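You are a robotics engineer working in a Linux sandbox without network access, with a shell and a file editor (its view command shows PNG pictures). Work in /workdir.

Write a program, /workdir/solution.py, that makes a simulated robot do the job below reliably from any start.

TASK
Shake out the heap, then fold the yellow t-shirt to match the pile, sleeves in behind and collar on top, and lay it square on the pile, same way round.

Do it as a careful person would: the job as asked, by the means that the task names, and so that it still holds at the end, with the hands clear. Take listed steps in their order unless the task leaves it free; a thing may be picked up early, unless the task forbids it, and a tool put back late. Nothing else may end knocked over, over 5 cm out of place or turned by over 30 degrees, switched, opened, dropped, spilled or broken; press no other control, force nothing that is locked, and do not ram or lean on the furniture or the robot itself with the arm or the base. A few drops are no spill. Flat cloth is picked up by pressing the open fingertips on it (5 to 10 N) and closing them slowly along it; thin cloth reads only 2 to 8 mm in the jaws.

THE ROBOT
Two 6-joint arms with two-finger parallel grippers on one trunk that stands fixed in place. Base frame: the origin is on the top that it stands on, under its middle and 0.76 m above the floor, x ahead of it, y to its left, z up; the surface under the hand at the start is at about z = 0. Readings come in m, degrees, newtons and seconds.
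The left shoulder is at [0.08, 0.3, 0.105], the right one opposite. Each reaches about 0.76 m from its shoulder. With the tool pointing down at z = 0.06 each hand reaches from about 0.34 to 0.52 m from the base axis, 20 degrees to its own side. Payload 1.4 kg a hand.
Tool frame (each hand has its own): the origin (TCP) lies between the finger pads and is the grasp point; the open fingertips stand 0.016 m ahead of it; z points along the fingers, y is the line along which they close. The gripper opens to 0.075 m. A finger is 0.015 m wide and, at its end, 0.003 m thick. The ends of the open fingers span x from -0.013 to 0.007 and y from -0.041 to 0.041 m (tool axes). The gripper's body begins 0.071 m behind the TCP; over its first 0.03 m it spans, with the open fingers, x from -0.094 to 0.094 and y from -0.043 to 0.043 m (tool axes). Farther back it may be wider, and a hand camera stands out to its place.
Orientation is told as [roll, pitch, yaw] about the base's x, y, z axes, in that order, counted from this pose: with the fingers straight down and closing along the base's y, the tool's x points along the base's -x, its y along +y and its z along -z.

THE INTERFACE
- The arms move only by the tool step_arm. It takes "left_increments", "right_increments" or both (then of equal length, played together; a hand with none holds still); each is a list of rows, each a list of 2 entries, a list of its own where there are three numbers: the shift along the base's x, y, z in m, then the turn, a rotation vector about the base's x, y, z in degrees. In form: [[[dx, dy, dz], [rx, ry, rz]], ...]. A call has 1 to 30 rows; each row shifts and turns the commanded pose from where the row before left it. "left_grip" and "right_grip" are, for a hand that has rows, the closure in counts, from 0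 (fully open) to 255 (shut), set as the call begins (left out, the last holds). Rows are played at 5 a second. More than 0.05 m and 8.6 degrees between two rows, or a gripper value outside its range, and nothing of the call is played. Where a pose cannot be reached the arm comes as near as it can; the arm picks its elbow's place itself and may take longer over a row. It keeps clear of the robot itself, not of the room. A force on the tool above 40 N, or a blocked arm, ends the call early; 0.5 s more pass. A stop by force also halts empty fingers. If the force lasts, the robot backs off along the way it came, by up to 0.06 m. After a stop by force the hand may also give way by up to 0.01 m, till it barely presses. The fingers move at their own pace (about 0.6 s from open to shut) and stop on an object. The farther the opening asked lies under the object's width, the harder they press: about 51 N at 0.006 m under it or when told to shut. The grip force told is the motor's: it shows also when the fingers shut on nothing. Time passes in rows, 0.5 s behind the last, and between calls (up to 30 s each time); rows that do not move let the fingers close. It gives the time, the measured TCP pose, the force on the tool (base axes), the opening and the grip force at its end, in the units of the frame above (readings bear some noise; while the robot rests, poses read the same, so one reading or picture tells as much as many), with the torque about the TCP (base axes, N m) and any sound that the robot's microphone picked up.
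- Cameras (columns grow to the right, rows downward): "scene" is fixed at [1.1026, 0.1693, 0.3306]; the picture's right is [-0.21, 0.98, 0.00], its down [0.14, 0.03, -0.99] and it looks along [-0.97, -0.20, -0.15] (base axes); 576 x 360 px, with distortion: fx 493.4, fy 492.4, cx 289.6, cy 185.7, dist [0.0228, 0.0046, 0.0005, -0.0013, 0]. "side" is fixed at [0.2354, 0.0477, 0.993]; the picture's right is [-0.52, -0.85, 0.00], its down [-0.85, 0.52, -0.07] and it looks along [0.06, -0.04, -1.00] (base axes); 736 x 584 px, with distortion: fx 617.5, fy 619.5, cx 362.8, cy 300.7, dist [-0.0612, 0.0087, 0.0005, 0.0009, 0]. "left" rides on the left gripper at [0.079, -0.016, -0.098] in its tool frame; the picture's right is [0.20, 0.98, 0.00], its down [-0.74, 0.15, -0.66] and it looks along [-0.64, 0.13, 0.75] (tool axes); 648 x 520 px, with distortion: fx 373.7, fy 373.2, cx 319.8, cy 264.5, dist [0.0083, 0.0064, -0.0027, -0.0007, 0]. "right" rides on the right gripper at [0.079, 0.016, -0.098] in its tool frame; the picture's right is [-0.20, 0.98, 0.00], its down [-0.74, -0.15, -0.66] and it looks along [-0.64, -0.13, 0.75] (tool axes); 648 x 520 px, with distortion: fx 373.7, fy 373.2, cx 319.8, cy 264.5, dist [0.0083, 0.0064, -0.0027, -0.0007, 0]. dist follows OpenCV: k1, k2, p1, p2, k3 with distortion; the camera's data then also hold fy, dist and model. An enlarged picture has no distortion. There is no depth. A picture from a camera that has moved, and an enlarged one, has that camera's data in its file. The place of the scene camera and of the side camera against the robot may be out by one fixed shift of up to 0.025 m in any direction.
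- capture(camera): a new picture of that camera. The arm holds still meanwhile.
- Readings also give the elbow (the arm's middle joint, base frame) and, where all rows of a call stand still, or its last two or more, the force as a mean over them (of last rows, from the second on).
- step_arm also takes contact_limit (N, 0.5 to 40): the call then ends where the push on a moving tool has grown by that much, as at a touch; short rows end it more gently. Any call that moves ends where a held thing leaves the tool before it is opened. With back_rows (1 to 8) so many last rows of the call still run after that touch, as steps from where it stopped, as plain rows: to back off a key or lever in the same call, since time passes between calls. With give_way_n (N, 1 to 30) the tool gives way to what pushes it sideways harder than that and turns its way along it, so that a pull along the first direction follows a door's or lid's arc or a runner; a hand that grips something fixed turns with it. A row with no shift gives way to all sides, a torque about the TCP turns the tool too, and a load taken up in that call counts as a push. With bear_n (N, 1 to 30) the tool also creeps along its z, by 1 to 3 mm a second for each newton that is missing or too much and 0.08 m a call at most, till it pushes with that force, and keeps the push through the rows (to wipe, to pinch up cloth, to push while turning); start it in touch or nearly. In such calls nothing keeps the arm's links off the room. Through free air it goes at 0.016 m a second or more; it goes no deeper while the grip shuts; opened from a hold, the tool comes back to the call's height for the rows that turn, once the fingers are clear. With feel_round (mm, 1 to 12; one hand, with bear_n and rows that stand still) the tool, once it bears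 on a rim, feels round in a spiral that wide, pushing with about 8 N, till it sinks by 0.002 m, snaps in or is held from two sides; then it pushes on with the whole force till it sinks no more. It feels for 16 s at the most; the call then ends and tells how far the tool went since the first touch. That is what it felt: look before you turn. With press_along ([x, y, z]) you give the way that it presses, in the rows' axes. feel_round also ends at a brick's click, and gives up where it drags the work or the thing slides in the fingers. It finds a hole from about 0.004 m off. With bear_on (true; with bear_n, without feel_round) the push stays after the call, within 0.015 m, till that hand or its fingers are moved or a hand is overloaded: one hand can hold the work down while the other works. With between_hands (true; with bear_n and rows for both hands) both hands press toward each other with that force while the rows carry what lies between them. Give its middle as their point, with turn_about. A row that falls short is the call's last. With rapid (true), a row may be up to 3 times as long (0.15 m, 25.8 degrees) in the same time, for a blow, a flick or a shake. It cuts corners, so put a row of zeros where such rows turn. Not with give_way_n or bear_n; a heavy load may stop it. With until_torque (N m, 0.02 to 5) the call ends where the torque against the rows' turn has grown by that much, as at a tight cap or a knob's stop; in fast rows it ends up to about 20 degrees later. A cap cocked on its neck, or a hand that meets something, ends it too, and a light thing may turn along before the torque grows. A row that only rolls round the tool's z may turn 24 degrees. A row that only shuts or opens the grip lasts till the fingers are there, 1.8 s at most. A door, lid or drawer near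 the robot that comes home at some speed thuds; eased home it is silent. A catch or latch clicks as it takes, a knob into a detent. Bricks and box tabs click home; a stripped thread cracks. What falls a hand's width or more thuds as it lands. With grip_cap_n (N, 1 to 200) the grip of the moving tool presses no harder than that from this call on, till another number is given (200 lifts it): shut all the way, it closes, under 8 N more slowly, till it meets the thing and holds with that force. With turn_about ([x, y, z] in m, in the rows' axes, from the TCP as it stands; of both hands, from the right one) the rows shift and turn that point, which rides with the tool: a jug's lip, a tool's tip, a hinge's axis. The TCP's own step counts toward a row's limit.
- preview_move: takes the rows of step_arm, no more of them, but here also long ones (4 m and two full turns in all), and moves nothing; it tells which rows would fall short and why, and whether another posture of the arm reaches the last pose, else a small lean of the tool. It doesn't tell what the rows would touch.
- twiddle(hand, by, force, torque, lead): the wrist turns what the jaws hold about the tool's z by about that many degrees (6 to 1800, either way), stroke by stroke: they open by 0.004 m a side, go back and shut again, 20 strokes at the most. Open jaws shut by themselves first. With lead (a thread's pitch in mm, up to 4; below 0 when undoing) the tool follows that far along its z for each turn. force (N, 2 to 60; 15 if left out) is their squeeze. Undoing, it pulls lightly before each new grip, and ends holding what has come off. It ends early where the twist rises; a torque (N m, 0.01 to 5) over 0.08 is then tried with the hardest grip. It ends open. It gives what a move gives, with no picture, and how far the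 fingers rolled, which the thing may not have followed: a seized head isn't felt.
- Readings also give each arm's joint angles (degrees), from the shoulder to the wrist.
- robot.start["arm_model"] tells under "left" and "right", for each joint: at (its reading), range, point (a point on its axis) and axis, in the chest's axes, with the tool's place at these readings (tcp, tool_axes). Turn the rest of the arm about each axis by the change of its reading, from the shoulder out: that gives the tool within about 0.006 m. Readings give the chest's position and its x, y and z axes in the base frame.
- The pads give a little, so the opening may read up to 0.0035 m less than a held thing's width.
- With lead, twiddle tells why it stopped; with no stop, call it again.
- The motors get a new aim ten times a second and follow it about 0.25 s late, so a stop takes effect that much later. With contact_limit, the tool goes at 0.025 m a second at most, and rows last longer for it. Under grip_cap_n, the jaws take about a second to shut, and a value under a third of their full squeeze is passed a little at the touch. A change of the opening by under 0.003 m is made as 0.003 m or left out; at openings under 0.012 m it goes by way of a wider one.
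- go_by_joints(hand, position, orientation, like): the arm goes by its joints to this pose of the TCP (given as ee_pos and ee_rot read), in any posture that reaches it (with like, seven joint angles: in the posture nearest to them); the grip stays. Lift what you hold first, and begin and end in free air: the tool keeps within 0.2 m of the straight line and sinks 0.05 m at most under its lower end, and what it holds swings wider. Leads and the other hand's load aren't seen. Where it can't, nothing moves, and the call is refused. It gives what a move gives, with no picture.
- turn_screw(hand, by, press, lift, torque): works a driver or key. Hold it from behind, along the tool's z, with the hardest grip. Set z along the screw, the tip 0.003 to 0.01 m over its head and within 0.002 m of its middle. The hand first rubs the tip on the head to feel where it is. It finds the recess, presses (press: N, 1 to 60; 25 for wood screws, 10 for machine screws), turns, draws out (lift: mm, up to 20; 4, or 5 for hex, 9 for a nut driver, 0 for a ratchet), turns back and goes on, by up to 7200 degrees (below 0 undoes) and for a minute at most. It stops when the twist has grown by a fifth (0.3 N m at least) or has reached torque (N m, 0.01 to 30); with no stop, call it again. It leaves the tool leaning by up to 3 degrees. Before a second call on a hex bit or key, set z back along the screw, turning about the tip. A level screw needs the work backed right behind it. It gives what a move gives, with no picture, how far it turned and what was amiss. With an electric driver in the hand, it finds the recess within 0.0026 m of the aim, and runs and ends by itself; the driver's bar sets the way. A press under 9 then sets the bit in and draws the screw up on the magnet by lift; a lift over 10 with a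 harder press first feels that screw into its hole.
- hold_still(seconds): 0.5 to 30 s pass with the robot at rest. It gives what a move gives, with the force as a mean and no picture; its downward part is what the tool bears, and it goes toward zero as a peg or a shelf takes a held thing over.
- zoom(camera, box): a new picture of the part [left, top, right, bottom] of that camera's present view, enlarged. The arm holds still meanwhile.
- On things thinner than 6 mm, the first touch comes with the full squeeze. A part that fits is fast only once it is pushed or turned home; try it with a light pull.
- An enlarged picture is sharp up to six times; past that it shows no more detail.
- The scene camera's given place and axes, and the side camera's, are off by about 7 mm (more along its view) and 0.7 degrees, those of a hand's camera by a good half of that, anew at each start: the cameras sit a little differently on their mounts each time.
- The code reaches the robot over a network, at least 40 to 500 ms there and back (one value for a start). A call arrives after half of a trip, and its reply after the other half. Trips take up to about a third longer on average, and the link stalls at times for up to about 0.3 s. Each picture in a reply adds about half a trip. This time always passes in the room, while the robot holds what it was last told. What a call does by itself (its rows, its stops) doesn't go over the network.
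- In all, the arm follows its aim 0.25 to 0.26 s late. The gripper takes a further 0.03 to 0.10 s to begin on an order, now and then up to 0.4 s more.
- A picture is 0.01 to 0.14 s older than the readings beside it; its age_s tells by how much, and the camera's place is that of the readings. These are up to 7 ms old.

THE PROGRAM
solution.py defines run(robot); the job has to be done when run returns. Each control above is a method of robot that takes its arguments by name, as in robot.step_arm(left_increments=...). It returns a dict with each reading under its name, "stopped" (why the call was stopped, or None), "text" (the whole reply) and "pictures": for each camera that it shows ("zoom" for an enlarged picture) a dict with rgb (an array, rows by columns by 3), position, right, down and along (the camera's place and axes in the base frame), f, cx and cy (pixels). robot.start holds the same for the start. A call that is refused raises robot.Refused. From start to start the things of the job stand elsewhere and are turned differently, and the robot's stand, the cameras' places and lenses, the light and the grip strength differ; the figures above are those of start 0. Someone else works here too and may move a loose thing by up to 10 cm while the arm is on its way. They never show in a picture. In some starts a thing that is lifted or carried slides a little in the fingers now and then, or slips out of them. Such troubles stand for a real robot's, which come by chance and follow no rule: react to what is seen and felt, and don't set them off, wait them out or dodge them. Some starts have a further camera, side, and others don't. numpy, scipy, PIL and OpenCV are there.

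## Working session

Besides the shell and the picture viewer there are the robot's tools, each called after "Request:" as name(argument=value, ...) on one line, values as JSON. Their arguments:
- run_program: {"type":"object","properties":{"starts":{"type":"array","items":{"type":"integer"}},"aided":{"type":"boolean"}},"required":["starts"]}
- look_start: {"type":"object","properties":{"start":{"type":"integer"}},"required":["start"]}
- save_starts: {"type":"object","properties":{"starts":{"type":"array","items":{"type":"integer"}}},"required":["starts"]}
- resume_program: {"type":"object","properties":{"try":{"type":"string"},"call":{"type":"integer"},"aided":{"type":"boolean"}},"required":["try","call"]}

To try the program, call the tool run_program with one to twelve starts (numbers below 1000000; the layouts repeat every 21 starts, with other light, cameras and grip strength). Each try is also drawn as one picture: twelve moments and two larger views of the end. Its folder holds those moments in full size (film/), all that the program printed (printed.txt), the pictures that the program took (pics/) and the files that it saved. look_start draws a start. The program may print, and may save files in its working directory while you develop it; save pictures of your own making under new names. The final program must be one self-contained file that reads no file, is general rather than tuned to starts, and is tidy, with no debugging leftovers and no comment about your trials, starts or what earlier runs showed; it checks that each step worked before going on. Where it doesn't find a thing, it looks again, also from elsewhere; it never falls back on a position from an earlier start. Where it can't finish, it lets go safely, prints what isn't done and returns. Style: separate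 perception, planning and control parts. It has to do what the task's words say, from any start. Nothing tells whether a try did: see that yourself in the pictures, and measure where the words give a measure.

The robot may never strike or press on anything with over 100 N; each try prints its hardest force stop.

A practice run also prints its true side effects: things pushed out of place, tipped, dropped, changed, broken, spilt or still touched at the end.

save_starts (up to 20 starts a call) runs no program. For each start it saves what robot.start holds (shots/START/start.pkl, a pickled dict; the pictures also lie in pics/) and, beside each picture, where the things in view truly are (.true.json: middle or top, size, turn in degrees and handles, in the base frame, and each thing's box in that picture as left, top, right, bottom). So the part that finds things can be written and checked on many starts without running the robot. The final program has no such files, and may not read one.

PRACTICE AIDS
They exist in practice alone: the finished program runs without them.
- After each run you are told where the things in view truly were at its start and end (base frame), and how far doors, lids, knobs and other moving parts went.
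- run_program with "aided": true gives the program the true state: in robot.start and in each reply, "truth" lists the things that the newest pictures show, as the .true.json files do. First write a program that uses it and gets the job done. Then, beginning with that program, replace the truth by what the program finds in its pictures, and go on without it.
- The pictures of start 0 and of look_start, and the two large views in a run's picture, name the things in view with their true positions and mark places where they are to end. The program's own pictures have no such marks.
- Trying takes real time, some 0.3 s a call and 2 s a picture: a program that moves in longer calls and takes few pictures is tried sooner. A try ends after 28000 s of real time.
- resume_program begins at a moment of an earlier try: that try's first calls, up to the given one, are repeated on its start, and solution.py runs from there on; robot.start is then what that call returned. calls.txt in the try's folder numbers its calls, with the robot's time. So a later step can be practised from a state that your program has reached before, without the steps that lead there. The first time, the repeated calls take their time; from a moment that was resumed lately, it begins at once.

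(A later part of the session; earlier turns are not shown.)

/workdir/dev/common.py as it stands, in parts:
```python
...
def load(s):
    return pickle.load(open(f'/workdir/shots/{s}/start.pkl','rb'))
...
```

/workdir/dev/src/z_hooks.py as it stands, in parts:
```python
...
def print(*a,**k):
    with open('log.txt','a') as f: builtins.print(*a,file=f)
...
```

```bash
cd /workdir/dev; cat src/d_control.py; cat src/z_hooks.py; cat build.py
```

```text
# ======================================================================================
# Control
# ======================================================================================

STILL = [[0, 0, 0], [0, 0, 0]]
LIGHT, FIRM, PINCH_DEPTH, EMPTY = 6, 8, 0.008, 0.0008
STROKE = (0.03, 0, -0.07)


class Unfinished(Exception):
    """The job cannot be carried on."""


class Arms:
    """Moves the two arms and keeps their latest readings."""

    def __init__(self, robot):
        self.robot, self.reading = robot, robot.start

    def pose(self, hand):
        rot = Rotation.from_euler("xyz", self.reading[hand + "_ee_rot"], degrees=True).as_matrix() @ DOWN
        return Pose(np.array(self.reading[hand + "_ee_pos"]) + rot @ TIP, rot)

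    def time(self):
        return self.reading["time_s"]

    def opening(self, hand):
        return self.reading[hand + "_grip_width"]

    def holding(self, hands):
        return all(self.opening(hand) > EMPTY for hand in hands)

    def step(self, rows, opening=None, **options):
        """Plays rows for one hand or both; False if something stopped them."""
        if opening is not None:
            options.update({hand + "_grip": round(255 * (1 - opening / 0.075)) for hand in rows})
        for first in range(0, len(next(iter(rows.values()))), 30):
            self.reading = self.robot.step_arm(**{hand + "_increments": rows[hand][first:first + 30]
                                                  for hand in rows}, **options)
            if self.reading["stopped"]:
                return False
        return True

    def play(self, paths, opening=None, rapid=False, pause=0):
        """Goes through poses, one row for each unless the step to it is too long for that."""
        longest, widest = (0.11, 22) if rapid else (0.049, 8.4)
        rows = {hand: [STILL] * pause for hand in paths}
        here = {hand: self.pose(hand) for hand in paths}
        for poses in zip(*paths.values()):
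            steps = {}
            for hand, pose in zip(paths, poses):
                steps[hand] = (pose.tip - pose.rot @ TIP - here[hand].tip + here[hand].rot @ TIP,
                               Rotation.from_matrix(pose.rot @ here[hand].rot.T).as_rotvec(degrees=True))
                here[hand] = pose
            count = max(1, *(math.ceil(max(norm(d) / longest, norm(w) / widest)) for d, w in steps.values()))
            for hand, (d, w) in steps.items():
                rows[hand] += [[(d / count).tolist(), (w / count).tolist()]] * count
        return self.step(rows, opening, **({"rapid": True} if rapid else {}))

    def travel(self, goals, opening=None):
        """Goes briskly through free air to each hand's poses in turn, with the joints turning evenly."""
        paths = {hand: [] for hand in goals}
        here = {hand: self.pose(hand) for hand in goals}
        for poses in zip(*goals.values()):
            ends = {hand: (joints_for(hand, *here[hand])[0], joints_for(hand, *pose)[0])
                    for hand, pose in zip(goals, poses)}
            count = max(math.ceil(max(np.abs(b - a).max() / 15, norm(pose.tip - here[hand].tip) / 0.07))
                        for (hand, (a, b)), pose in zip(ends.items(), poses))
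            for (hand, (a, b)), pose in zip(ends.items(), poses):
                lowest = min(here[hand].tip[2], pose.tip[2], 0.13)
                for q in np.linspace(a, b, count + 1)[1:-1]:
                    tip, rot = links(hand, q)[-1]
                    paths[hand].append(leant(hand, at(tip, max(tip[2], lowest)), rot))
                paths[hand].append(pose)
                here[hand] = pose
        return self.play(paths, opening, rapid=True)

    def park(self):
        """Raises both hands, shut, to where their cameras look down on the table."""
        goals = {hand: [links(hand, LOOK_JOINTS[hand])[-1]] for hand in HANDS}
        for _ in range(2):
            away = {hand: poses for hand, poses in goals.items()
                    if norm(self.pose(hand).tip - poses[0].tip) > 0.03 or self.opening(hand) > 0.005}
            if away:
                self.travel(away, 0.0)

    def arrived(self, poses, within):
        return all(norm(self.pose(hand).tip - pose.tip) < within for hand, pose in poses.items())

    def hover(self, paths, opening):
        """Brings the open fingers over the paths' grips; False if they do not get there."""
        goals = {hand: [leant(hand, *pose_of(w)) for w in path[:GRIP]] for hand, path in paths.items()}
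        over = {hand: poses[-1] for hand, poses in goals.items()}
        for hand in set(HANDS) - set(paths):
            goals[hand] = [standing_by(hand, paths[OTHER_HAND[hand]])] * GRIP
        self.travel(goals, opening)
        if not self.arrived(over, 0.03):
            self.play({hand: [pose] for hand, pose in over.items()})
        return self.arrived(over, 0.03)

    def pinch(self, grips, force):
        """Presses the fingertips on the cloth and closes them along it; False if a hand is empty then."""
        near = {hand: pose_of(raised(grip, 0.014)) for hand, grip in grips.items()}
        for _ in range(2):
            self.play({hand: [pose] for hand, pose in near.items()})
            if all(norm((self.pose(hand).tip - pose.tip)[:2]) < 0.005 for hand, pose in near.items()):
                break
        for _ in range(6):
            before = {hand: self.pose(hand).tip[2] for hand in grips}
            self.step({hand: [STILL] * 4 for hand in grips}, bear_n=force, press_along=[0, 0, -1])
            if all(before[hand] - self.pose(hand).tip[2] < 0.005 for hand in grips):
                break
        self.step({hand: [[[0, 0, -PINCH_DEPTH], [0, 0, 0]]] + [STILL] * 3 for hand in grips}, 0.0)
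        return self.holding(grips)

    def carry(self, paths):
        """Carries the cloth through waypoints for as long as either hand has it; False if a hand
        loses it or does not arrive."""
        paths = {hand: [leant(hand, *pose_of(w)) for w in path] for hand, path in paths.items()}
        for _ in range(3):
            self.play(paths)
            if self.arrived({hand: path[-1] for hand, path in paths.items()}, 0.02):
                return self.holding(paths)
            if not any(self.holding([hand]) for hand in paths):
                break
            gaps = sum(norm([pose.tip for pose in path] - self.pose(hand).tip) for hand, path in paths.items())
            paths = {hand: path[gaps.argmin():] for hand, path in paths.items()}
        return False

    def shake(self, hands):
        stroke = vec(*STROKE)
        rows = [[stroke.tolist(), [0, 0, 0]], STILL, [(-stroke).tolist(), [0, 0, 0]], STILL] * 2
        return self.step({hand: rows for hand in hands}, rapid=True) and self.holding(hands)

    def release(self, ways, bite, spread=0):
        """Opens the fingers a little and draws them out of the cloth. Each hand's waypoints tell the
        way, as from the first of them."""
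        middle, paths = np.mean([out[0, :2] for out in ways.values()], 0), {}
        for hand, out in ways.items():
            start = self.pose(hand).tip + at(spread * unit(angle_of(out[0, :2] - middle)), 0)
            paths[hand] = [Pose(start, self.pose(hand).rot)] * 3 + [
                leant(hand, start + w[:3] - out[0, :3], attitude(*w[3:])) for w in out[1:]]
        self.play(paths, max(0.026, 0.7 * bite))
        for _ in range(2):
            if not self.arrived({hand: path[-1] for hand, path in paths.items()}, 0.04):
                self.play({hand: path[3:] for hand, path in paths.items()})


class Eyes:
    """Takes the pictures and keeps what they have taught about the room and the fixed camera."""

    def __init__(self, robot, arms):
        self.robot, self.arms = robot, arms
        self.fixed = ["side"] if "side" in robot.start["pictures"] else []
        self.shift = np.zeros(2)
        self.shirt_place = vec(0.3, 0)
        self.room = Room()

    def view(self, camera):
        picture = self.robot.capture(camera=camera)["pictures"][camera]
        bodies = []
        for hand in HANDS:
            bodies += finger_bodies(self.arms.pose(hand), self.arms.opening(hand))
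            if hand != camera:
                bodies += arm_bodies(hand, self.arms.pose(hand))
        return View(camera, picture, bodies, self.shift if camera == "side" else (0, 0))

    def look(self, z=CLOTH_Z, survey=False):
        """The table as it is now, with the hands out of the way, for cloth at this height."""
        self.arms.park()
        views = [self.view(camera) for camera in self.fixed]
        scene = Scene(views, self.shirt_place, z)
        if survey or not scene.whole():
            views = views + [self.view(hand) for hand in HANDS]
            if not survey:
                align(views, self.shirt_place, z)
            wider = Scene(views, self.shirt_place, z)
            if z < PILE_TOP:
                self.room.learn(wider)
            scene = scene if scene.whole() else wider
        if scene.shirt is None:
            raise Unfinished("the yellow t-shirt is not to be seen")
        if z > PILE_TOP and not self.room.ground(scene.centre):
            return self.look(z - PILE_TOP)
        if z < PILE_TOP:
            self.room.learn(scene)
        self.shirt_place = scene.centre
        return scene

    def find_pile(self, scene):
        """The frame of the pile's top shirt, from a hand's camera over it if the scene does not show it well."""
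        pile = find_pile(scene) if len(scene.views) == len(self.fixed) else None
        for attempt in range(3):
            if pile is not None and pile.sure and pile.seen > 0.7 and pile.misfit < 0.005:
                self.room.learn_pile(pile.frame)
                return pile.frame
            target = self.room.pile_place() if pile is None else pile.frame.world(FOLDED_MIDDLE)
            if target is None:
                target = Frame((0.1, 0), (40, -40, 0)[attempt]).world((0.45, 0))
            poses = {hand: viewpoint(hand, at(target, PILE_TOP)) for hand in HANDS}
            hand = min(HANDS, key=lambda hand: poses[hand][1])
            self.arms.park()
            self.arms.travel({hand: [poses[hand][0]]}, 0.075)
            views = [self.view(hand)]
            self.arms.step({hand: [STILL] * 3}, 0.0)
            pile = find_pile(Scene(views + [self.view(hand)], self.shirt_place))
        raise Unfinished("the pile is not to be seen")

    def offsets(self, scene, places):
        """Where each hovering hand's camera finds the cloth, from where the scene has it. A hand is left
        out if the cloth there does not look as it did."""
        offsets = {}
        for hand, place in places.items():
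            sag = np.interp(norm(place - BASE[hand]), (0.4, 0.6), (0.002, 0.009))
            offset, misfit = offset_seen(scene, self.view(hand), place, sag)
            if misfit < 0.007 and norm(offset) < 0.048:
                offsets[hand] = offset
        if len(offsets) == len(places) and scene.views[0].name == "side":
            self.shift = self.shift + 0.4 * np.clip(np.mean(list(offsets.values()), 0), -0.02, 0.02)
        return offsets


# ---- development hooks (not part of the final program)
import builtins, time as _time, os as _os, pickle as _pickle, traceback as _tb
def print(*a,**k):
    with open('log.txt','a') as f: builtins.print(*a,file=f)
def _r(x,n=3):
    if isinstance(x,Frame): return (_r(x.origin),round(wrap(x.angle),1))
    if isinstance(x,np.ndarray): return np.round(x,n).tolist()
    if isinstance(x,dict): return {k:_r(v,n) for k,v in x.items()}
    if isinstance(x,(tuple,list)): return [_r(v,n) for v in x]
    if isinstance(x,(float,np.floating)): return round(float(x),4)
    return x
class _Spy:
    def __init__(s,robot): s.r=robot; s.start=robot.start; s.Refused=robot.Refused; s.n=0; s.t0=_time.time(); s.truth={}; s.t=0
    def __getattr__(s,k): return getattr(s.r,k)
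    def capture(s,camera):
        r=s.r.capture(camera=camera); s.n+=1
        for t in r.get('truth') or []: s.truth[t['name']]=t
        print('[%d] pic %s'%(s.n,camera)); return r
    def step_arm(s,**k):
        l=s.r.step_arm(**k); s.n+=1; s.t=l['time_s']
        names=[f.name for f in _tb.extract_stack()]; tag=[n for n in names if n in('park','hover','pinch','carry','shake','release','peer','stroke','push')]
        o='[%d] %-7s t=%.1f w=%.0f'%(s.n,tag[-1] if tag else '',l['time_s'],_time.time()-s.t0)
        for h in HANDS:
            if h+'_increments' in k:
                R=Rotation.from_euler('xyz',l[h+'_ee_rot'],degrees=True).as_matrix()@DOWN
                o+=' |%s%d %s %s F%s g%s'%(h[0],len(k[h+'_increments']),_r(np.array(l[h+'_ee_pos'])+R@TIP),[round(v) for v in l[h+'_ee_rot']],[round(v) for v in l[h+'_wrist_force']],l[h+'_grip_width'])
        extra=[x for x in l['text'].split('\n') if x and not x.startswith(('time_s','left_','right_','chest','left joints','right joints','stops so far'))]
        print(o.replace(', ',','),('## '+str(extra)[:400]) if extra else '',('STOPPED '+str(l['stopped'])) if l['stopped'] else ''); return l
def _watch(name,show):
    f=globals()[name]
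    def g(*a,**k):
        r=f(*a,**k); print('   ',name,str(show(r,a)).replace(', ',',')); return r
    globals()[name]=g
def _mv(name):
    f=globals()[name]
    def g(*a,**k):
        t=_time.process_time(); r=f(*a,**k); m=r if r is None or isinstance(r,Move) else r[0]
        print(('    MOVE' if m else '    none'),name[5:]+('-hem' if a[-1] is BY_HEM else '-collar' if a[-1] is BY_COLLAR else ''),'  cpu %.1f'%(_time.process_time()-t),m and str({h[0]:_r(p[[GRIP,RELEASE]],2) for h,p in m.paths.items()}).replace(', ',','))
        return r
    globals()[name]=g
for _n in list(globals()):
    if _n.startswith("plan_") and _n!='plan_pair': _mv(_n)
    elif _n.startswith('find_') and _n not in('find_folded','find_edges') or _n in('offset_seen','roomiest','pile_stands','off_square','untidiness'): _watch(_n,lambda r,a:_r(r))
_watch('find_edges',lambda r,a:_r(r[:2]))
_watch('suited',lambda r,a:(list(r[0]),_r(r[1])))
_look=Eyes.look
def _look2(self,*a,**k):
    sc=_look(self,*a,**k); spy=self.robot; y=spy.truth.get('yellow t-shirt')
    print('    LOOK %d views %d area %.4f centre %s shift %s'%(spy.n,len(sc.views),sc.area,_r(sc.centre),_r(self.shift)), y and 'TRUTH c %s top %s open %s neck %s own %s'%(y['centre'],y['top_z'],y['lies_open'],y['neck'],y['own_corners']))
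    im=np.zeros(MAP_SHAPE+(3,),np.uint8); best=np.zeros(MAP_SHAPE)
    for v in sc.views:
        m=np.where(v.laid(v.labels,sc.z)==UNSEEN,0,v.steepness()+(v.name=='side')); b=m>best
        im[b]=v.laid(v.rgb,sc.z,True)[b]; best[b]=m[b]
    cv2.imwrite('map_%03d.png'%spy.n,im[...,::-1]); np.savez_compressed('lab_%03d.npz'%spy.n,labels=sc.labels,z=sc.z,room=self.room.labels)
    if spy.t>MAX_T: raise Unfinished('dev time limit')
    return sc
Eyes.look=_look2
_rel=Arms.release
def _rel2(self,hands,*a):
    spy=self.robot
    if PRE_SIDE and 'side' in spy.start['pictures']:
        v=View('side',spy.capture('side')['pictures']['side']); cv2.imwrite('pre_%03d.png'%spy.n,v.laid(v.rgb,CLOTH_Z,True)[...,::-1])
    if PRE_SCENE: spy.capture('scene')
    return _rel(self,hands,*a)
Arms.release=_rel2
_shk=Arms.shake
def _shk2(self,hands):
    r=_shk(self,hands)
    if PRE_SCENE: self.robot.capture('scene')
    return r
Arms.shake=_shk2
_cry=Arms.carry
def _cry2(self,paths):
    r=_cry(self,paths)
    if PRE_SCENE and 0.13<next(iter(paths.values()))[-1][2]<ALOFT_MAX:
        self.robot.capture('scene'); y=self.robot.truth.get('yellow t-shirt'); print('    ALOFT',y and (y['own_corners'],y['neck']))
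    return r
Arms.carry=_cry2
ALOFT_MAX=0.3; PRE_SCENE=True; PRE_SIDE=False
MAX_T=300
_run=run
def run(robot):
    robot.start.setdefault('pictures',{})
    key='scene' in robot.start['pictures'] and str(robot.start['left_ee_pos'])+str(robot.start['right_ee_pos'])+str(np.round(robot.start['pictures']['scene']['position'],4).tolist())
    v=VARIANTS.get(key,{}); globals().update({k:eval(x) if isinstance(x,str) else x for k,x in v.items()}); print('variant',v,_os.getcwd())
    spy=_Spy(robot)
    try: _run(spy)
    except Exception: print(_tb.format_exc())
    for cam in ('scene',): spy.capture(cam)
    print('END',_r({k:{a:b for a,b in t.items() if a!='box'} for k,t in spy.truth.items() if 'shirt' in k}))
"""build.py [variants.py] [exps/x.py]: dev build with hooks; build.py final: clean build"""
import sys,glob,numpy as np
from common import load
src=''.join(open(f).read() for f in sorted(glob.glob('/workdir/dev/src/[a-e]_*.py')))
if sys.argv[1:]!=['final']:
    V={}; extra=''
    for a in sys.argv[1:]:
        if a.startswith('exps/'): extra+=open(a).read(); continue
        g={}; exec(open(a).read(),g)
        for s,v in g['V'].items():
            st=load(s); V[str(st['left_ee_pos'])+str(st['right_ee_pos'])+str(np.round(st['pictures']['scene']['position'],4).tolist())]=v
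        assert len(V)==len(g['V'])
    src+=open('/workdir/dev/src/z_hooks.py').read()+'VARIANTS=%r\n'%V+extra
open('/workdir/solution.py','w').write(src)
```

```bash
cd /workdir/dev; cat common.py | head -30; cat plib2.py; cat t21.py; python3 - <<'E'
import json,glob
for s in range(21):
    T={}
    for f in glob.glob('/workdir/shots/%d/pics/*.true.json'%s):
        d=json.load(open(f)); d=d if isinstance(d,list) else d.get('things',d)
        for t in d: T[t['name']]=t
    p=[t for n,t in T.items() if 'blue' in n]
    print(s,[(t['centre'],t.get('turn_deg',t.get('yaw_deg'))) for t in p] or list(T))
E
```

```text
import pickle, json, numpy as np, cv2, os
def load(s):
    return pickle.load(open(f'/workdir/shots/{s}/start.pkl','rb'))
def truth(s,cam='side'):
    return json.load(open(f'/workdir/shots/{s}/pics/000_{cam}.true.json'))['things']
def save(name,rgb):
    cv2.imwrite('/workdir/dev/out/'+name,cv2.cvtColor(np.ascontiguousarray(rgb),cv2.COLOR_RGB2BGR))
def sheet(ims,cols,size=None,labels=None):
    if size is None: size=ims[0].shape[1::-1]
    rows=(len(ims)+cols-1)//cols
    out=np.zeros((rows*size[1],cols*size[0],3),np.uint8)
    for i,im in enumerate(ims):
        if im.ndim==2: im=np.dstack([im]*3)
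        t=cv2.resize(im,size,interpolation=cv2.INTER_AREA)
        if labels is not None: cv2.putText(t,str(labels[i]),(4,16),0,0.55,(255,0,0),2)
        out[i//cols*size[1]:(i//cols+1)*size[1],i%cols*size[0]:(i%cols+1)*size[0]]=t
    return out
def project(p,X):
    X=np.asarray(X,float); d=X-p['position']
    z=d@p['along']; x=(d@p['right'])/z; y=(d@p['down'])/z
    if p.get('dist') is not None:
        k1,k2,p1,p2,k3=p['dist']; r2=x*x+y*y
        s=1+k1*r2+k2*r2*r2+k3*r2**3
        x,y=x*s+2*p1*x*y+p2*(r2+2*x*x), y*s+p1*(r2+2*y*y)+2*p2*x*y
    return np.stack([p['f']*x+p['cx'],p.get('fy',p['f'])*y+p['cy']],-1)
def topview(p,z=0,xr=(-0.2,0.8),yr=(-0.75,0.75),res=0.003):
    xs=np.arange(xr[1],xr[0],-res); ys=np.arange(yr[1],yr[0],-res)
    Y,X=np.meshgrid(ys,xs)
    uv=project(p,np.stack([X,Y,np.full_like(X,z)],-1)).astype(np.float32)
    return cv2.remap(p['rgb'],uv[...,0],uv[...,1],cv2.INTER_LINEAR)
import sys,glob,re,types; sys.path.insert(0,'/workdir')
from common import *
import solution as m
def scene_of(tag):
    r,rest=tag.split('/'); s,n=rest.split(':'); d=f'/workdir/runs/{r}_start{s}'
    im=rd(f'{d}/map_{int(n):03d}.png'); z=np.load(f'{d}/lab_{int(n):03d}.npz')
    sc=m.Scene.__new__(m.Scene); sc.labels=z['labels']; sc.z=float(z['z']); sc.light=im.mean(2).astype(np.float32); sc.views=[]
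    sc.shirt=m.shirt_in(sc.labels,m.vec(0.35,0)); sc.depth=m.depth_in(sc.shirt)*m.CELL; sc.points=m.MAP_PLACES[sc.shirt].astype(float)
    sc.centre,sc.area=sc.points.mean(0),len(sc.points)*m.CELL**2; sc.border=m.place_of(m.border_of(sc.shirt)); sc.seen=np.ones(len(sc.border),bool); sc.im=im
    room=m.Room(); room.labels=z['room'].copy() if 'room' in z else room.labels; room.learn(sc); return sc,room
def tile(sc,text,W=200,box=(0.08,0.66,-0.33,0.25)):
    x0,x1,y0,y1=box; im=sc.im[int((x0+0.1)/0.002):int((x1+0.1)/0.002),int((y0+0.7)/0.002):int((y1+0.7)/0.002)][::-1,::-1]
    im=cv2.resize(im,(W,W),interpolation=cv2.INTER_AREA).astype(np.float32); im=np.clip(im*215/np.percentile(im,99),0,255).astype(np.uint8).copy()
    for k,t in enumerate(text.split('\n')): cv2.putText(im,t,(2,12+13*k),0,0.42,(255,0,0),1)
    return im
"""where a plan is in trouble"""
import sys,os
from plib2 import *
np.set_printoptions(linewidth=200,suppress=True)
_s=m.suited; got=[]
def s2(legs,step,room,slack=8):
    r=_s(legs,step,room,slack); got.append(r); return r
m.suited=s2
for tag in sys.argv[1:]:
    got.clear(); sc,room=scene_of(tag); laid=m.find_laid(sc,m.find_collar(sc))
    r,rest=tag.split('/'); end=eval(open(f'../runs/{r}_start{rest.split(":")[0]}/log.txt').read().split('END ')[1]).get('folded blue t-shirt')
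    pile=m.Frame(end['centre'][:2],end['yaw']-90).ahead(-0.1115)
    getattr(m,os.environ.get("F","plan_lay"))(sc,room,laid,pile,m.PILE_TOP)
    if not got: print(tag,'no options'); continue
    paths,eff=min(got,key=lambda g:g[1]); tr=np.sqrt(m.trouble(paths,np.array(list(paths.values())),room)); print(tag,round(eff,1))
    for i in np.flatnonzero(tr>3)[::2][:6]:
        ps={h:m.pose_of(p[i]) for h,p in paths.items()}
        print(' ',i,round(tr[i],1),[(h[0],np.round(p.tip,2).tolist(),np.round(m.joints_for(h,*p)[0]).astype(int).tolist(),round(float(m.strain(h,*p)),1)) for h,p in ps.items()],'gap',round(m.clearance(*(m.balls(h,*p) for h,p in ps.items())).min(),3))
0 [([0.313, -0.337, 0.031], None)]
1 [([0.344, -0.373, 0.031], None)]
2 [([0.339, 0.272, 0.031], None)]
3 [([0.418, -0.363, 0.031], None)]
4 [([0.324, 0.264, 0.031], None)]
5 [([0.299, 0.301, 0.031], None)]
6 [([0.307, 0.287, 0.031], None)]
7 [([0.342, -0.329, 0.031], None)]
8 [([0.713, -0.03, 0.031], None)]
9 [([0.35, 0.301, 0.031], None)]
10 [([0.356, 0.271, 0.031], None)]
11 [([0.325, -0.281, 0.031], None)]
12 [([0.325, -0.364, 0.031], None)]
13 [([0.309, -0.342, 0.031], None)]
14 ['yellow t-shirt', 'glass', 'water carafe']
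15 [([0.319, 0.272, 0.031], None)]
16 [([0.427, -0.306, 0.031], None)]
17 [([0.359, -0.322, 0.031], None)]
18 [([0.426, -0.307, 0.031], None)]
19 [([0.338, 0.268, 0.031], None)]
20 [([0.325, -0.264, 0.031], None)]
```

```bash
cd /workdir/dev; python3 - <<'E'
from common import *
import glob
for s in range(21):
    T={}
    for f in glob.glob('/workdir/shots/%d/pics/*.true.json'%s):
        for t in json.load(open(f))['things']: T[t['name']]=t
    p=T.get('folded blue t-shirt')
    print(s,p and (p['centre'][:2],'frame angle',round((p['yaw']-90+180)%360-180)), [n for n in T if 'shirt' not in n])
E
cat fake3.py; cat story.py; cat crop.py; cat hv.py; cat exps/r3.py; ls
```

```text
0 ([0.313, -0.337], 'frame angle', 46) ['orange', 'glass', 'water carafe', 'fruit bowl', 'apple']
1 ([0.344, -0.373], 'frame angle', 52) ['glass']
2 ([0.339, 0.272], 'frame angle', 170) ['glass', 'water carafe', 'orange', 'fruit bowl', 'apple']
3 ([0.418, -0.363], 'frame angle', 31) ['glass', 'water carafe', 'orange']
4 ([0.324, 0.264], 'frame angle', -157) ['glass', 'water carafe', 'orange', 'fruit bowl', 'apple']
5 ([0.299, 0.301], 'frame angle', -160) ['water carafe', 'glass', 'orange', 'fruit bowl', 'apple']
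6 ([0.307, 0.287], 'frame angle', -178) ['glass', 'water carafe', 'orange', 'fruit bowl']
7 ([0.342, -0.329], 'frame angle', 38) ['orange', 'water carafe', 'glass', 'fruit bowl', 'apple']
8 ([0.713, -0.03], 'frame angle', 79) ['glass', 'water carafe']
9 ([0.35, 0.301], 'frame angle', -162) ['glass', 'water carafe', 'orange', 'fruit bowl', 'apple']
10 ([0.356, 0.271], 'frame angle', -170) ['water carafe', 'glass', 'orange', 'fruit bowl', 'apple']
11 ([0.325, -0.281], 'frame angle', 59) ['orange', 'water carafe', 'fruit bowl', 'glass', 'apple']
12 ([0.325, -0.364], 'frame angle', 76) ['glass', 'water carafe', 'orange']
13 ([0.309, -0.342], 'frame angle', 41) ['orange', 'glass', 'fruit bowl', 'water carafe']
14 None ['glass', 'water carafe']
15 ([0.319, 0.272], 'frame angle', 165) ['glass', 'water carafe', 'orange', 'fruit bowl', 'apple']
16 ([0.427, -0.306], 'frame angle', 65) ['glass', 'water carafe', 'orange', 'fruit bowl', 'apple']
17 ([0.359, -0.322], 'frame angle', 59) ['glass']
18 ([0.426, -0.307], 'frame angle', 36) ['glass', 'water carafe']
19 ([0.338, 0.268], 'frame angle', 175) ['glass', 'water carafe', 'orange', 'fruit bowl', 'apple']
20 ([0.325, -0.264], 'frame angle', 44) ['orange', 'glass', 'water carafe', 'fruit bowl', 'apple']
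"""stand-in: kinematic arms (every row checked) and a drawn cloth.  fake3.py STARTS [noside] [K=V ...]"""
import sys,os,importlib.util,numpy as np,cv2
sys.path.insert(0,'/workdir/dev')
from common import *
from layouts import layout
A=np.array
def module():
    sp=importlib.util.spec_from_file_location('sol','/workdir/solution.py'); m=importlib.util.module_from_spec(sp); sp.loader.exec_module(m); return m
m=module(); RES=0.0015; ORG=A([-0.3,-0.9]); SH=(900,1200)
def px(p): return np.round(((A(p)-ORG)/RES)[...,::-1]*16).astype(np.int32)
def fill(im,p,c): cv2.fillPoly(im,[px(p)],c,cv2.LINE_8,4)
def line(im,p,c,w=2): cv2.polylines(im,[px(p)],False,c,w,cv2.LINE_AA,4)
YEL=(185,140,35,255); DARK=(160,120,30,255); an=np.radians(np.linspace(-80,80,30))
FRONT=np.c_[0.06*np.cos(an),0.062*np.sin(an)]; SEAM=m.mirrored(m.TOP_EDGE[:3])+(0.012,0)
def move(im,F0,F1,flip=1):
    src=A([[0,0],[0.1,0],[0,0.1]]); M=cv2.getAffineTransform(np.float32(px(F0.world(src))/16),np.float32(px(F1.world(src*(flip,1)))/16))
    return cv2.warpAffine(im,M,SH[::-1],flags=cv2.INTER_NEAREST)
GRID=np.moveaxis(np.indices(SH),0,-1)*RES+ORG
class F:
    class Refused(Exception): pass
    def __init__(s,n,side=True):
        s.start=load(n); s.st=dict(s.start,text='',stopped=None); s.bad=[]; s.path=None; s.z=0.004; s.acts=[]
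        if not side: s.start['pictures'].pop('side')
        tp,T=layout(n%21); tp=layout(0)[0]+0.02 if tp is None else tp; s.bg=np.zeros(SH+(4,),np.uint8); s.bg[:]=(150,125,95,255); fill(s.bg,tp,(160,162,168,255))
        b=T.get('folded blue t-shirt') or dict(centre=[0.75,0.02],yaw=169); s.pf=m.Frame(m.Frame(b['centre'][:2],b['yaw']-90).world((-0.1115,0)),b['yaw']-90)
        s.pile=np.zeros_like(s.bg); fill(s.pile,s.pf.world(m.FOLDED_OUTLINE),(70,115,160,255)); line(s.pile,s.pf.world(FRONT),(58,98,138,255),5)
        p=load(n)['pictures']['side']; uv=project(p,np.dstack([GRID,np.full(SH,0.004)])).astype(np.float32)
        ye=(cv2.remap(m.classify(p['rgb']),uv[...,0],uv[...,1],cv2.INTER_NEAREST)==m.SHIRT)&(m.norm(GRID-T['yellow t-shirt']['centre'][:2])<0.17)
        s.cloth=np.zeros_like(s.bg); s.cloth[m.closed(ye,3)]=YEL
    def pose(s,h,st=None):
        st=st or s.st; R=m.Rotation.from_euler('xyz',st[h+'_ee_rot'],degrees=True).as_matrix()@m.DOWN; return A(st[h+'_ee_pos'])+R@m.TIP,R
    def preview_move(s,**k): return {'text':'every row is in reach'}
    def step_arm(s,**k):
        f=3 if k.get('rapid') else 1; was=getattr(s,'bore',False); s.bore='bear_n' in k; st=dict(s.st); lens=set(); notes=[]; hands=[h for h in m.HANDS if h+'_increments' in k]
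        if s.path and any(k.get(h+'_grip',255)<250 for h in hands): s.act(s.path); s.path=None
        for h in hands:
            rows=k[h+'_increments']; assert 1<=len(rows)<=30; lens.add(len(rows))
            p=A(st[h+'_ee_pos']); R=s.pose(h)[1]; q0=m.joints_for(h,p+R@m.TIP,R)[0]
            if 'bear_n' in k and h+'_grip' not in k: p=p-A([0,0,0.001])
            for i,(d,w) in enumerate(rows):
                assert np.linalg.norm(d)<=0.05*f and np.linalg.norm(w)<=8.6*f,(d,w)
                p=p+d; R=m.Rotation.from_rotvec(w,degrees=True).as_matrix()@R; tip=p+R@m.TIP; q,mg=m.joints_for(h,tip,R)
                crowd=m.strain(h,tip,R)-max(4-mg,0)
                if mg<-1.5 or np.abs(q-q0).max()>24*min(f,1.7) or crowd>(4 if tip[2]<0.16 else 14): notes.append('%s row %d %s margin %.0f jump %.0f crowd %.0f'%(h[0],i,tip.round(2),mg,np.abs(q-q0).max(),crowd))
                q0=q
                if s.path is not None and h in s.path: s.path[h].append(tip)
            st[h+'_ee_pos']=p.round(4).tolist(); st[h+'_ee_rot']=m.Rotation.from_matrix(R@m.DOWN.T).as_euler('xyz',degrees=True).round(2).tolist()
            if h+'_grip' in k: st[h+'_grip_width']=round(max(0.004*was,0.075*(1-k[h+'_grip']/255)),4)
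        if was and any(k.get(h+'_grip')==255 for h in hands): s.path={h:[s.pose(h,st)[0]] for h in hands}; s.y0=m.angle_of(s.pose(hands[0],st)[1][:2,1])
        assert len(lens)==1
        st['time_s']+=lens.pop()*0.2+0.8; st['text']=' '.join(notes[:1]+notes[1:][-1:]); s.st=st
        if notes: s.bad.append((len(s.acts),len(notes),notes[len(notes)//2]))
        return st
    def act(s,path):
        P=np.mean([A(v) for v in path.values()],0); top=P[:,2].max(); a,b=P[0,:2],P[-1,:2]; back=m.angle_of(P[-6,:2]-b) if len(P)>6 else 0
        span=m.norm(path['left'][0]-path['right'][0]) if len(path)==2 else 0
        def package(G):
            s.G=G; s.cloth[:]=0; fill(s.cloth,G.world(m.FOLDED_OUTLINE),YEL); line(s.cloth,G.world(FRONT),DARK,5); line(s.cloth,G.world(SEAM),DARK)
        if top>0.42 and len(path)==1:
            s.acts.append('draw'); s.G=G=m.Frame(m.Frame(b,back).world((0.215,0.085)),back-90); s.cloth[:]=0
            fill(s.cloth,G.world(m.mirrored(m.TOP_EDGE+[(0.09,0.23),(0.16,0.2),(0.16,0)])),YEL); line(s.cloth,G.world(SEAM),DARK)
        elif top>0.42 and b[0]>0.4:
            s.acts.append('smooth'); s.cloth[:]=0; s.G=G=m.Frame(m.Frame(b,back).world((-0.045,0)),back); s.z=0.004
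            O=m.SHIRT_OUTLINE.copy(); O[:,1]=O[:,1].clip(-0.19,0.19); fill(s.cloth,G.world(O),YEL); line(s.cloth,G.world(SEAM),DARK); line(s.cloth,G.world(FRONT),(140,105,25,255),5)
            s.acts.append(str((G.origin.round(2).tolist(),round(m.wrap(G.angle)))))
        elif top>0.42:
            hem=m.norm(a-s.G.origin)>0.3 and s.acts[-1]!='draw'; s.acts.append('hem' if hem else 'shake'); s.cloth[:]=0
            s.G=G=m.Frame(m.Frame(b,back).world((0.425,0)),back+180) if hem else m.Frame(m.Frame(b,back).world((-0.05,0)),back)
            O=m.SHIRT_OUTLINE.copy(); O[:,1]=O[:,1].clip(-0.19,0.19); O[:,0]=O[:,0].clip(0,0.435 if hem else 1)
            fill(s.cloth,G.world(O),YEL); line(s.cloth,G.world(SEAM),DARK); s.acts.append(str((G.origin.round(2).tolist(),round(m.wrap(G.angle)))))
            if hem: line(s.cloth,G.world(FRONT),(140,105,25,255),5)
        elif span>0.25:
            s.acts.append('tuck'); t=s.G.local(a)[1]; s.cloth[s.G.local(GRID)[...,1]*np.sign(t)>abs(t)+0.006]=0
            G=m.Frame(s.G.origin+b-a,s.G.angle); s.cloth=move(s.cloth,s.G,G); s.G=G
        elif span:
            d0,d1=[path['left'][i]-path['right'][i] for i in (0,-1)]; turn=m.wrap(m.angle_of(d1)-m.angle_of(d0)); halved=s.z>0.01
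            G=m.Frame((0,0),s.G.angle+turn); package(m.Frame(b-G.world(s.G.local(a)-(0,0)),G.angle)); s.z=0.055 if P[-1,2]>0.045 else 0.013
            s.acts.append(('carry' if halved else 'halve')+str(((s.pf.local(s.G.world((0.1115,0)))-(0.1115,0)).round(3).tolist(),round(m.wrap(s.G.angle-s.pf.angle))) if s.z>0.04 else (s.G.origin.round(2).tolist(),round(m.wrap(s.G.angle)))))
        else:
            h=list(path)[0]; turn=m.wrap(m.angle_of(s.pose(h)[1][:2,1])-s.y0); G=m.Frame((0,0),s.G.angle+turn); package(m.Frame(b-G.world(s.G.local(a)),G.angle)); s.z=0.055 if P[-1,2]>0.045 else 0.013
            s.acts.append('drag'+str((s.G.local(a*0+b).round(2).tolist(),round(turn),(s.pf.local(s.G.world((0.1115,0)))-(0.1115,0)).round(3).tolist(),round(m.wrap(s.G.angle-s.pf.angle)))))
    def capture(s,camera):
        if camera in m.HANDS:
            sg=m.SIDE[camera]; R=s.pose(camera)[1]; ax=A([[0.20*sg,0.98,0],[-0.74,0.15*sg,-0.66],[-0.64,0.13*sg,0.75]]); U,_,V=np.linalg.svd(ax); ax=U@V@R.T
            p=dict(position=A(s.st[camera+'_ee_pos'])+R@[0.079,-0.016*sg,-0.098],right=ax[0],down=ax[1],along=ax[2],f=373.7,cx=320,cy=264); size=(648,520)
        else: p=dict(s.start['pictures'][camera],dist=None); p['fy']=p['f']; size=p['rgb'].shape[1::-1]
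        X,Y=np.meshgrid(np.arange(size[0]),np.arange(size[1])); d=np.dstack([(X-p['cx'])/p['f'],(Y-p['cy'])/p['f'],np.ones(X.shape)])@A([p['right'],p['down'],p['along']])
        out=np.zeros(size[::-1]+(3,),np.uint8); out[:]=(150,125,95)
        for z,layer in sorted([(0,s.bg),(0.038,s.pile),(s.z,s.cloth)],key=lambda l:l[0]):
            W=A(p['position'])+d*((z-p['position'][2])/np.minimum(d[...,2:],-0.01)); uv=((W[...,:2]+((0.008,-0.005) if camera=='side' else 0)-ORG)/RES).astype(np.float32)
            im=cv2.remap(layer,uv[...,1],uv[...,0],cv2.INTER_NEAREST); out[im[...,3]>0]=im[im[...,3]>0][:,:3]
        p['rgb']=out; return dict(s.st,pictures={camera:p})
if __name__=='__main__':
    for n in eval('['+sys.argv[1]+']'):
        d=f'/workdir/runs/fk_start{n}'; os.system(f'rm -rf {d}; mkdir -p {d}'); os.chdir(d); m=module(); f=F(n,'noside' not in sys.argv)
        for kv in sys.argv[2:]:
            if '=' in kv: setattr(m,kv.split('=')[0],eval(kv.split('=')[1])); m.VARIANTS={}
        m.run(f); log=open('log.txt').read()
        print(n,'t=%.0f'%f.st['time_s'],' '.join(f.acts),[l for l in log.split('\n') if 'Not done' in l or 'Error' in l])
        for b in f.bad[:4]: print('      ',b)
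"""story.py RUN STARTS [W] [box] [from]: one row of maps per start, each labelled with the move that led to it"""
import sys,glob,re
from common import *
run=sys.argv[1]; starts=sys.argv[2].split(',') if sys.argv[2]!='all' else sorted([d.split('start')[1] for d in glob.glob(f'../runs/{run}_start*')],key=int)
W=int(sys.argv[3]) if len(sys.argv)>3 else 200; x0,x1,y0,y1=eval(sys.argv[4]) if len(sys.argv)>4 and sys.argv[4] else (0.08,0.68,-0.36,0.28)
sel=eval(sys.argv[5]) if len(sys.argv)>5 else slice(1,None); cols=1600//W; rows=[]
for s in starts:
    d=f'../runs/{run}_start{s}'; lab={}; last=''
    for l in open(d+'/log.txt'):
        m=re.match(r'\s+plan_(\w+) \((\[.*?\]),(None)?',l)
        if m and not m[3]: last=m[1][:5]+re.sub(r"[\[\]']",'',m[2])
        m=re.match(r'\s+MOVE (\S*)',l)
        if m: last=m[1]
        m=re.match(r'\s+LOOK (\d+)',l)
        if m: lab[int(m[1])]=last; last=''
    ims=[]
    for f in sorted(glob.glob(d+'/map_*.png'))[sel]:
        im=rd(f)[int((x0+0.1)/0.002):int((x1+0.1)/0.002),int((y0+0.7)/0.002):int((y1+0.7)/0.002)][::-1,::-1]; n=int(f[-7:-4])
        im=cv2.resize(im,(W,int(W*im.shape[0]/im.shape[1])),interpolation=cv2.INTER_AREA if W<im.shape[1] else cv2.INTER_CUBIC); cv2.putText(im,f'{s}:{n} {lab.get(n,"")}',(2,12),0,0.45,(255,0,0),1); ims.append(im)
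    if not ims: continue
    if len(sys.argv)>6: rows+=ims
    else: rows+=ims+[np.zeros_like(ims[0])]*(-len(ims)%cols)
out=sheet(rows,cols); save('m.png',out); print(out.shape)
"""crop.py RUN W box S:N,N ... : enlarged maps"""
import sys,glob
from common import *
run=sys.argv[1]; W=int(sys.argv[2]); x0,x1,y0,y1=eval(sys.argv[3]) if sys.argv[3] else (0.06,0.66,-0.34,0.26); ims=[]
for a in sys.argv[4:]:
    s,ns=a.split(':'); r=run
    if '/' in s: r,s=s.split('/')
    fs=sorted(glob.glob(f'../runs/{r}_start{s}/map_*.png'))
    for n in ns.split(','):
        f=fs[int(n)] if n[0]=='-' else f'../runs/{r}_start{s}/map_{int(n):03d}.png'
        im=rd(f)[int((x0+0.1)/0.002):int((x1+0.1)/0.002),int((y0+0.7)/0.002):int((y1+0.7)/0.002)][::-1,::-1]
        im=cv2.resize(im,(W,int(W*im.shape[0]/im.shape[1])),interpolation=cv2.INTER_CUBIC)
        m=im.astype(np.float32); im=np.clip(m*215/np.percentile(m,99),0,255).astype(np.uint8).copy()
        cv2.putText(im,f'{s}:{f[-7:-4]}',(2,14),0,0.5,(255,0,0),1); ims.append(im)
out=sheet(ims,1600//W); save('m.png',out); print(out.shape)
"""hv.py RUN starts regex [S]: scene pictures taken during the first move that matches"""
import sys,glob,re
from common import *
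S=int(sys.argv[4]) if len(sys.argv)>4 else 150; ims=[]; W=266
for s in sys.argv[2].split(','):
    d=f'../runs/{sys.argv[1]}_start{s}'; fs=sorted(glob.glob(d+'/pics/*scene.png'))[-open(d+'/log.txt').read().count('pic scene'):]; k=0; on=False; got=[]
    for l in open(d+'/log.txt'):
        if 'MOVE' in l:
            if got: break
            on=bool(re.search(sys.argv[3],l))
        if 'pic scene' in l:
            if on: got.append(fs[k])
            k+=1
    for f in got:
        im=rd(f); log=np.log(im.astype(np.float32)+6); ye=((log[...,1]-log[...,2]>0.58)&(log[...,0]-log[...,1]<0.4)&(log[...,0]>log[...,1])).astype(np.uint8)
        n,lab,st,ce=cv2.connectedComponentsWithStats(ye); c=ce[1+st[1:,4].argmax()] if n>1 else (288,180)
        c=np.clip(c,S/2,np.array(im.shape[1::-1])-S/2)
        im=cv2.resize(cv2.getRectSubPix(im,(S,S),(float(c[0]),float(c[1]))),(W,W),interpolation=cv2.INTER_CUBIC); m=im.astype(np.float32); im=np.clip(m*235/np.percentile(m,99),0,255).astype(np.uint8).copy(); cv2.putText(im,s+':'+f.split('/')[-1][:3],(2,14),0,0.5,(255,0,0),1); ims.append(im)
save('m.png',sheet(ims,6))
def begin(robot,z=CLOTH_Z,shift=(0,0)):
    job=Job(robot); job.eyes.shift=vec(*shift); job.scene=job.eyes.look(z,survey=True); return job
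def _run(robot):
    job=begin(robot,STRIP_Z,shift=(0.002,0.007))
    laid=find_laid(job.scene,find_collar(job.scene)); pile=job.eyes.find_pile(job.scene)
    job.perform(plan_lay(job.scene,job.room,laid,pile,PILE_TOP))
    p=find_package(job.scene,pile.angle); untidiness(p); off_square(job.scene,p,pile)
ALOFT_MAX=0.6
base0.py
base1.py
base2.py
build.py
common.py
crop.py
dry.py
ed.py
ex.py
exp7.py
exps
fake.py
fake2.py
fake3.py
fg.py
fit0.py
fit1.py
fit2.py
fit3.py
hemlist.py
hv.py
kin0.py
layouts.py
look0.py
maps.py
one.py
out
pinches.py
plib.py
plib2.py
sc.py
shl.py
src
src_010
src_020
src_021
src_022
src_024
src_028
src_031
src_033
src_035
src_036
stages.py
story.py
t1.py
t10.py
t11.py
t12.py
t13.py
t14.py
t15.py
t16.py
t17.py
t18.py
t19.py
t2.py
t20.py
t21.py
t3.py
t4.py
t5.py
t6.py
t7.py
t8.py
t9.py
tr0.py
v.py
v2.py
v29.py
v3.py
v36.py
```

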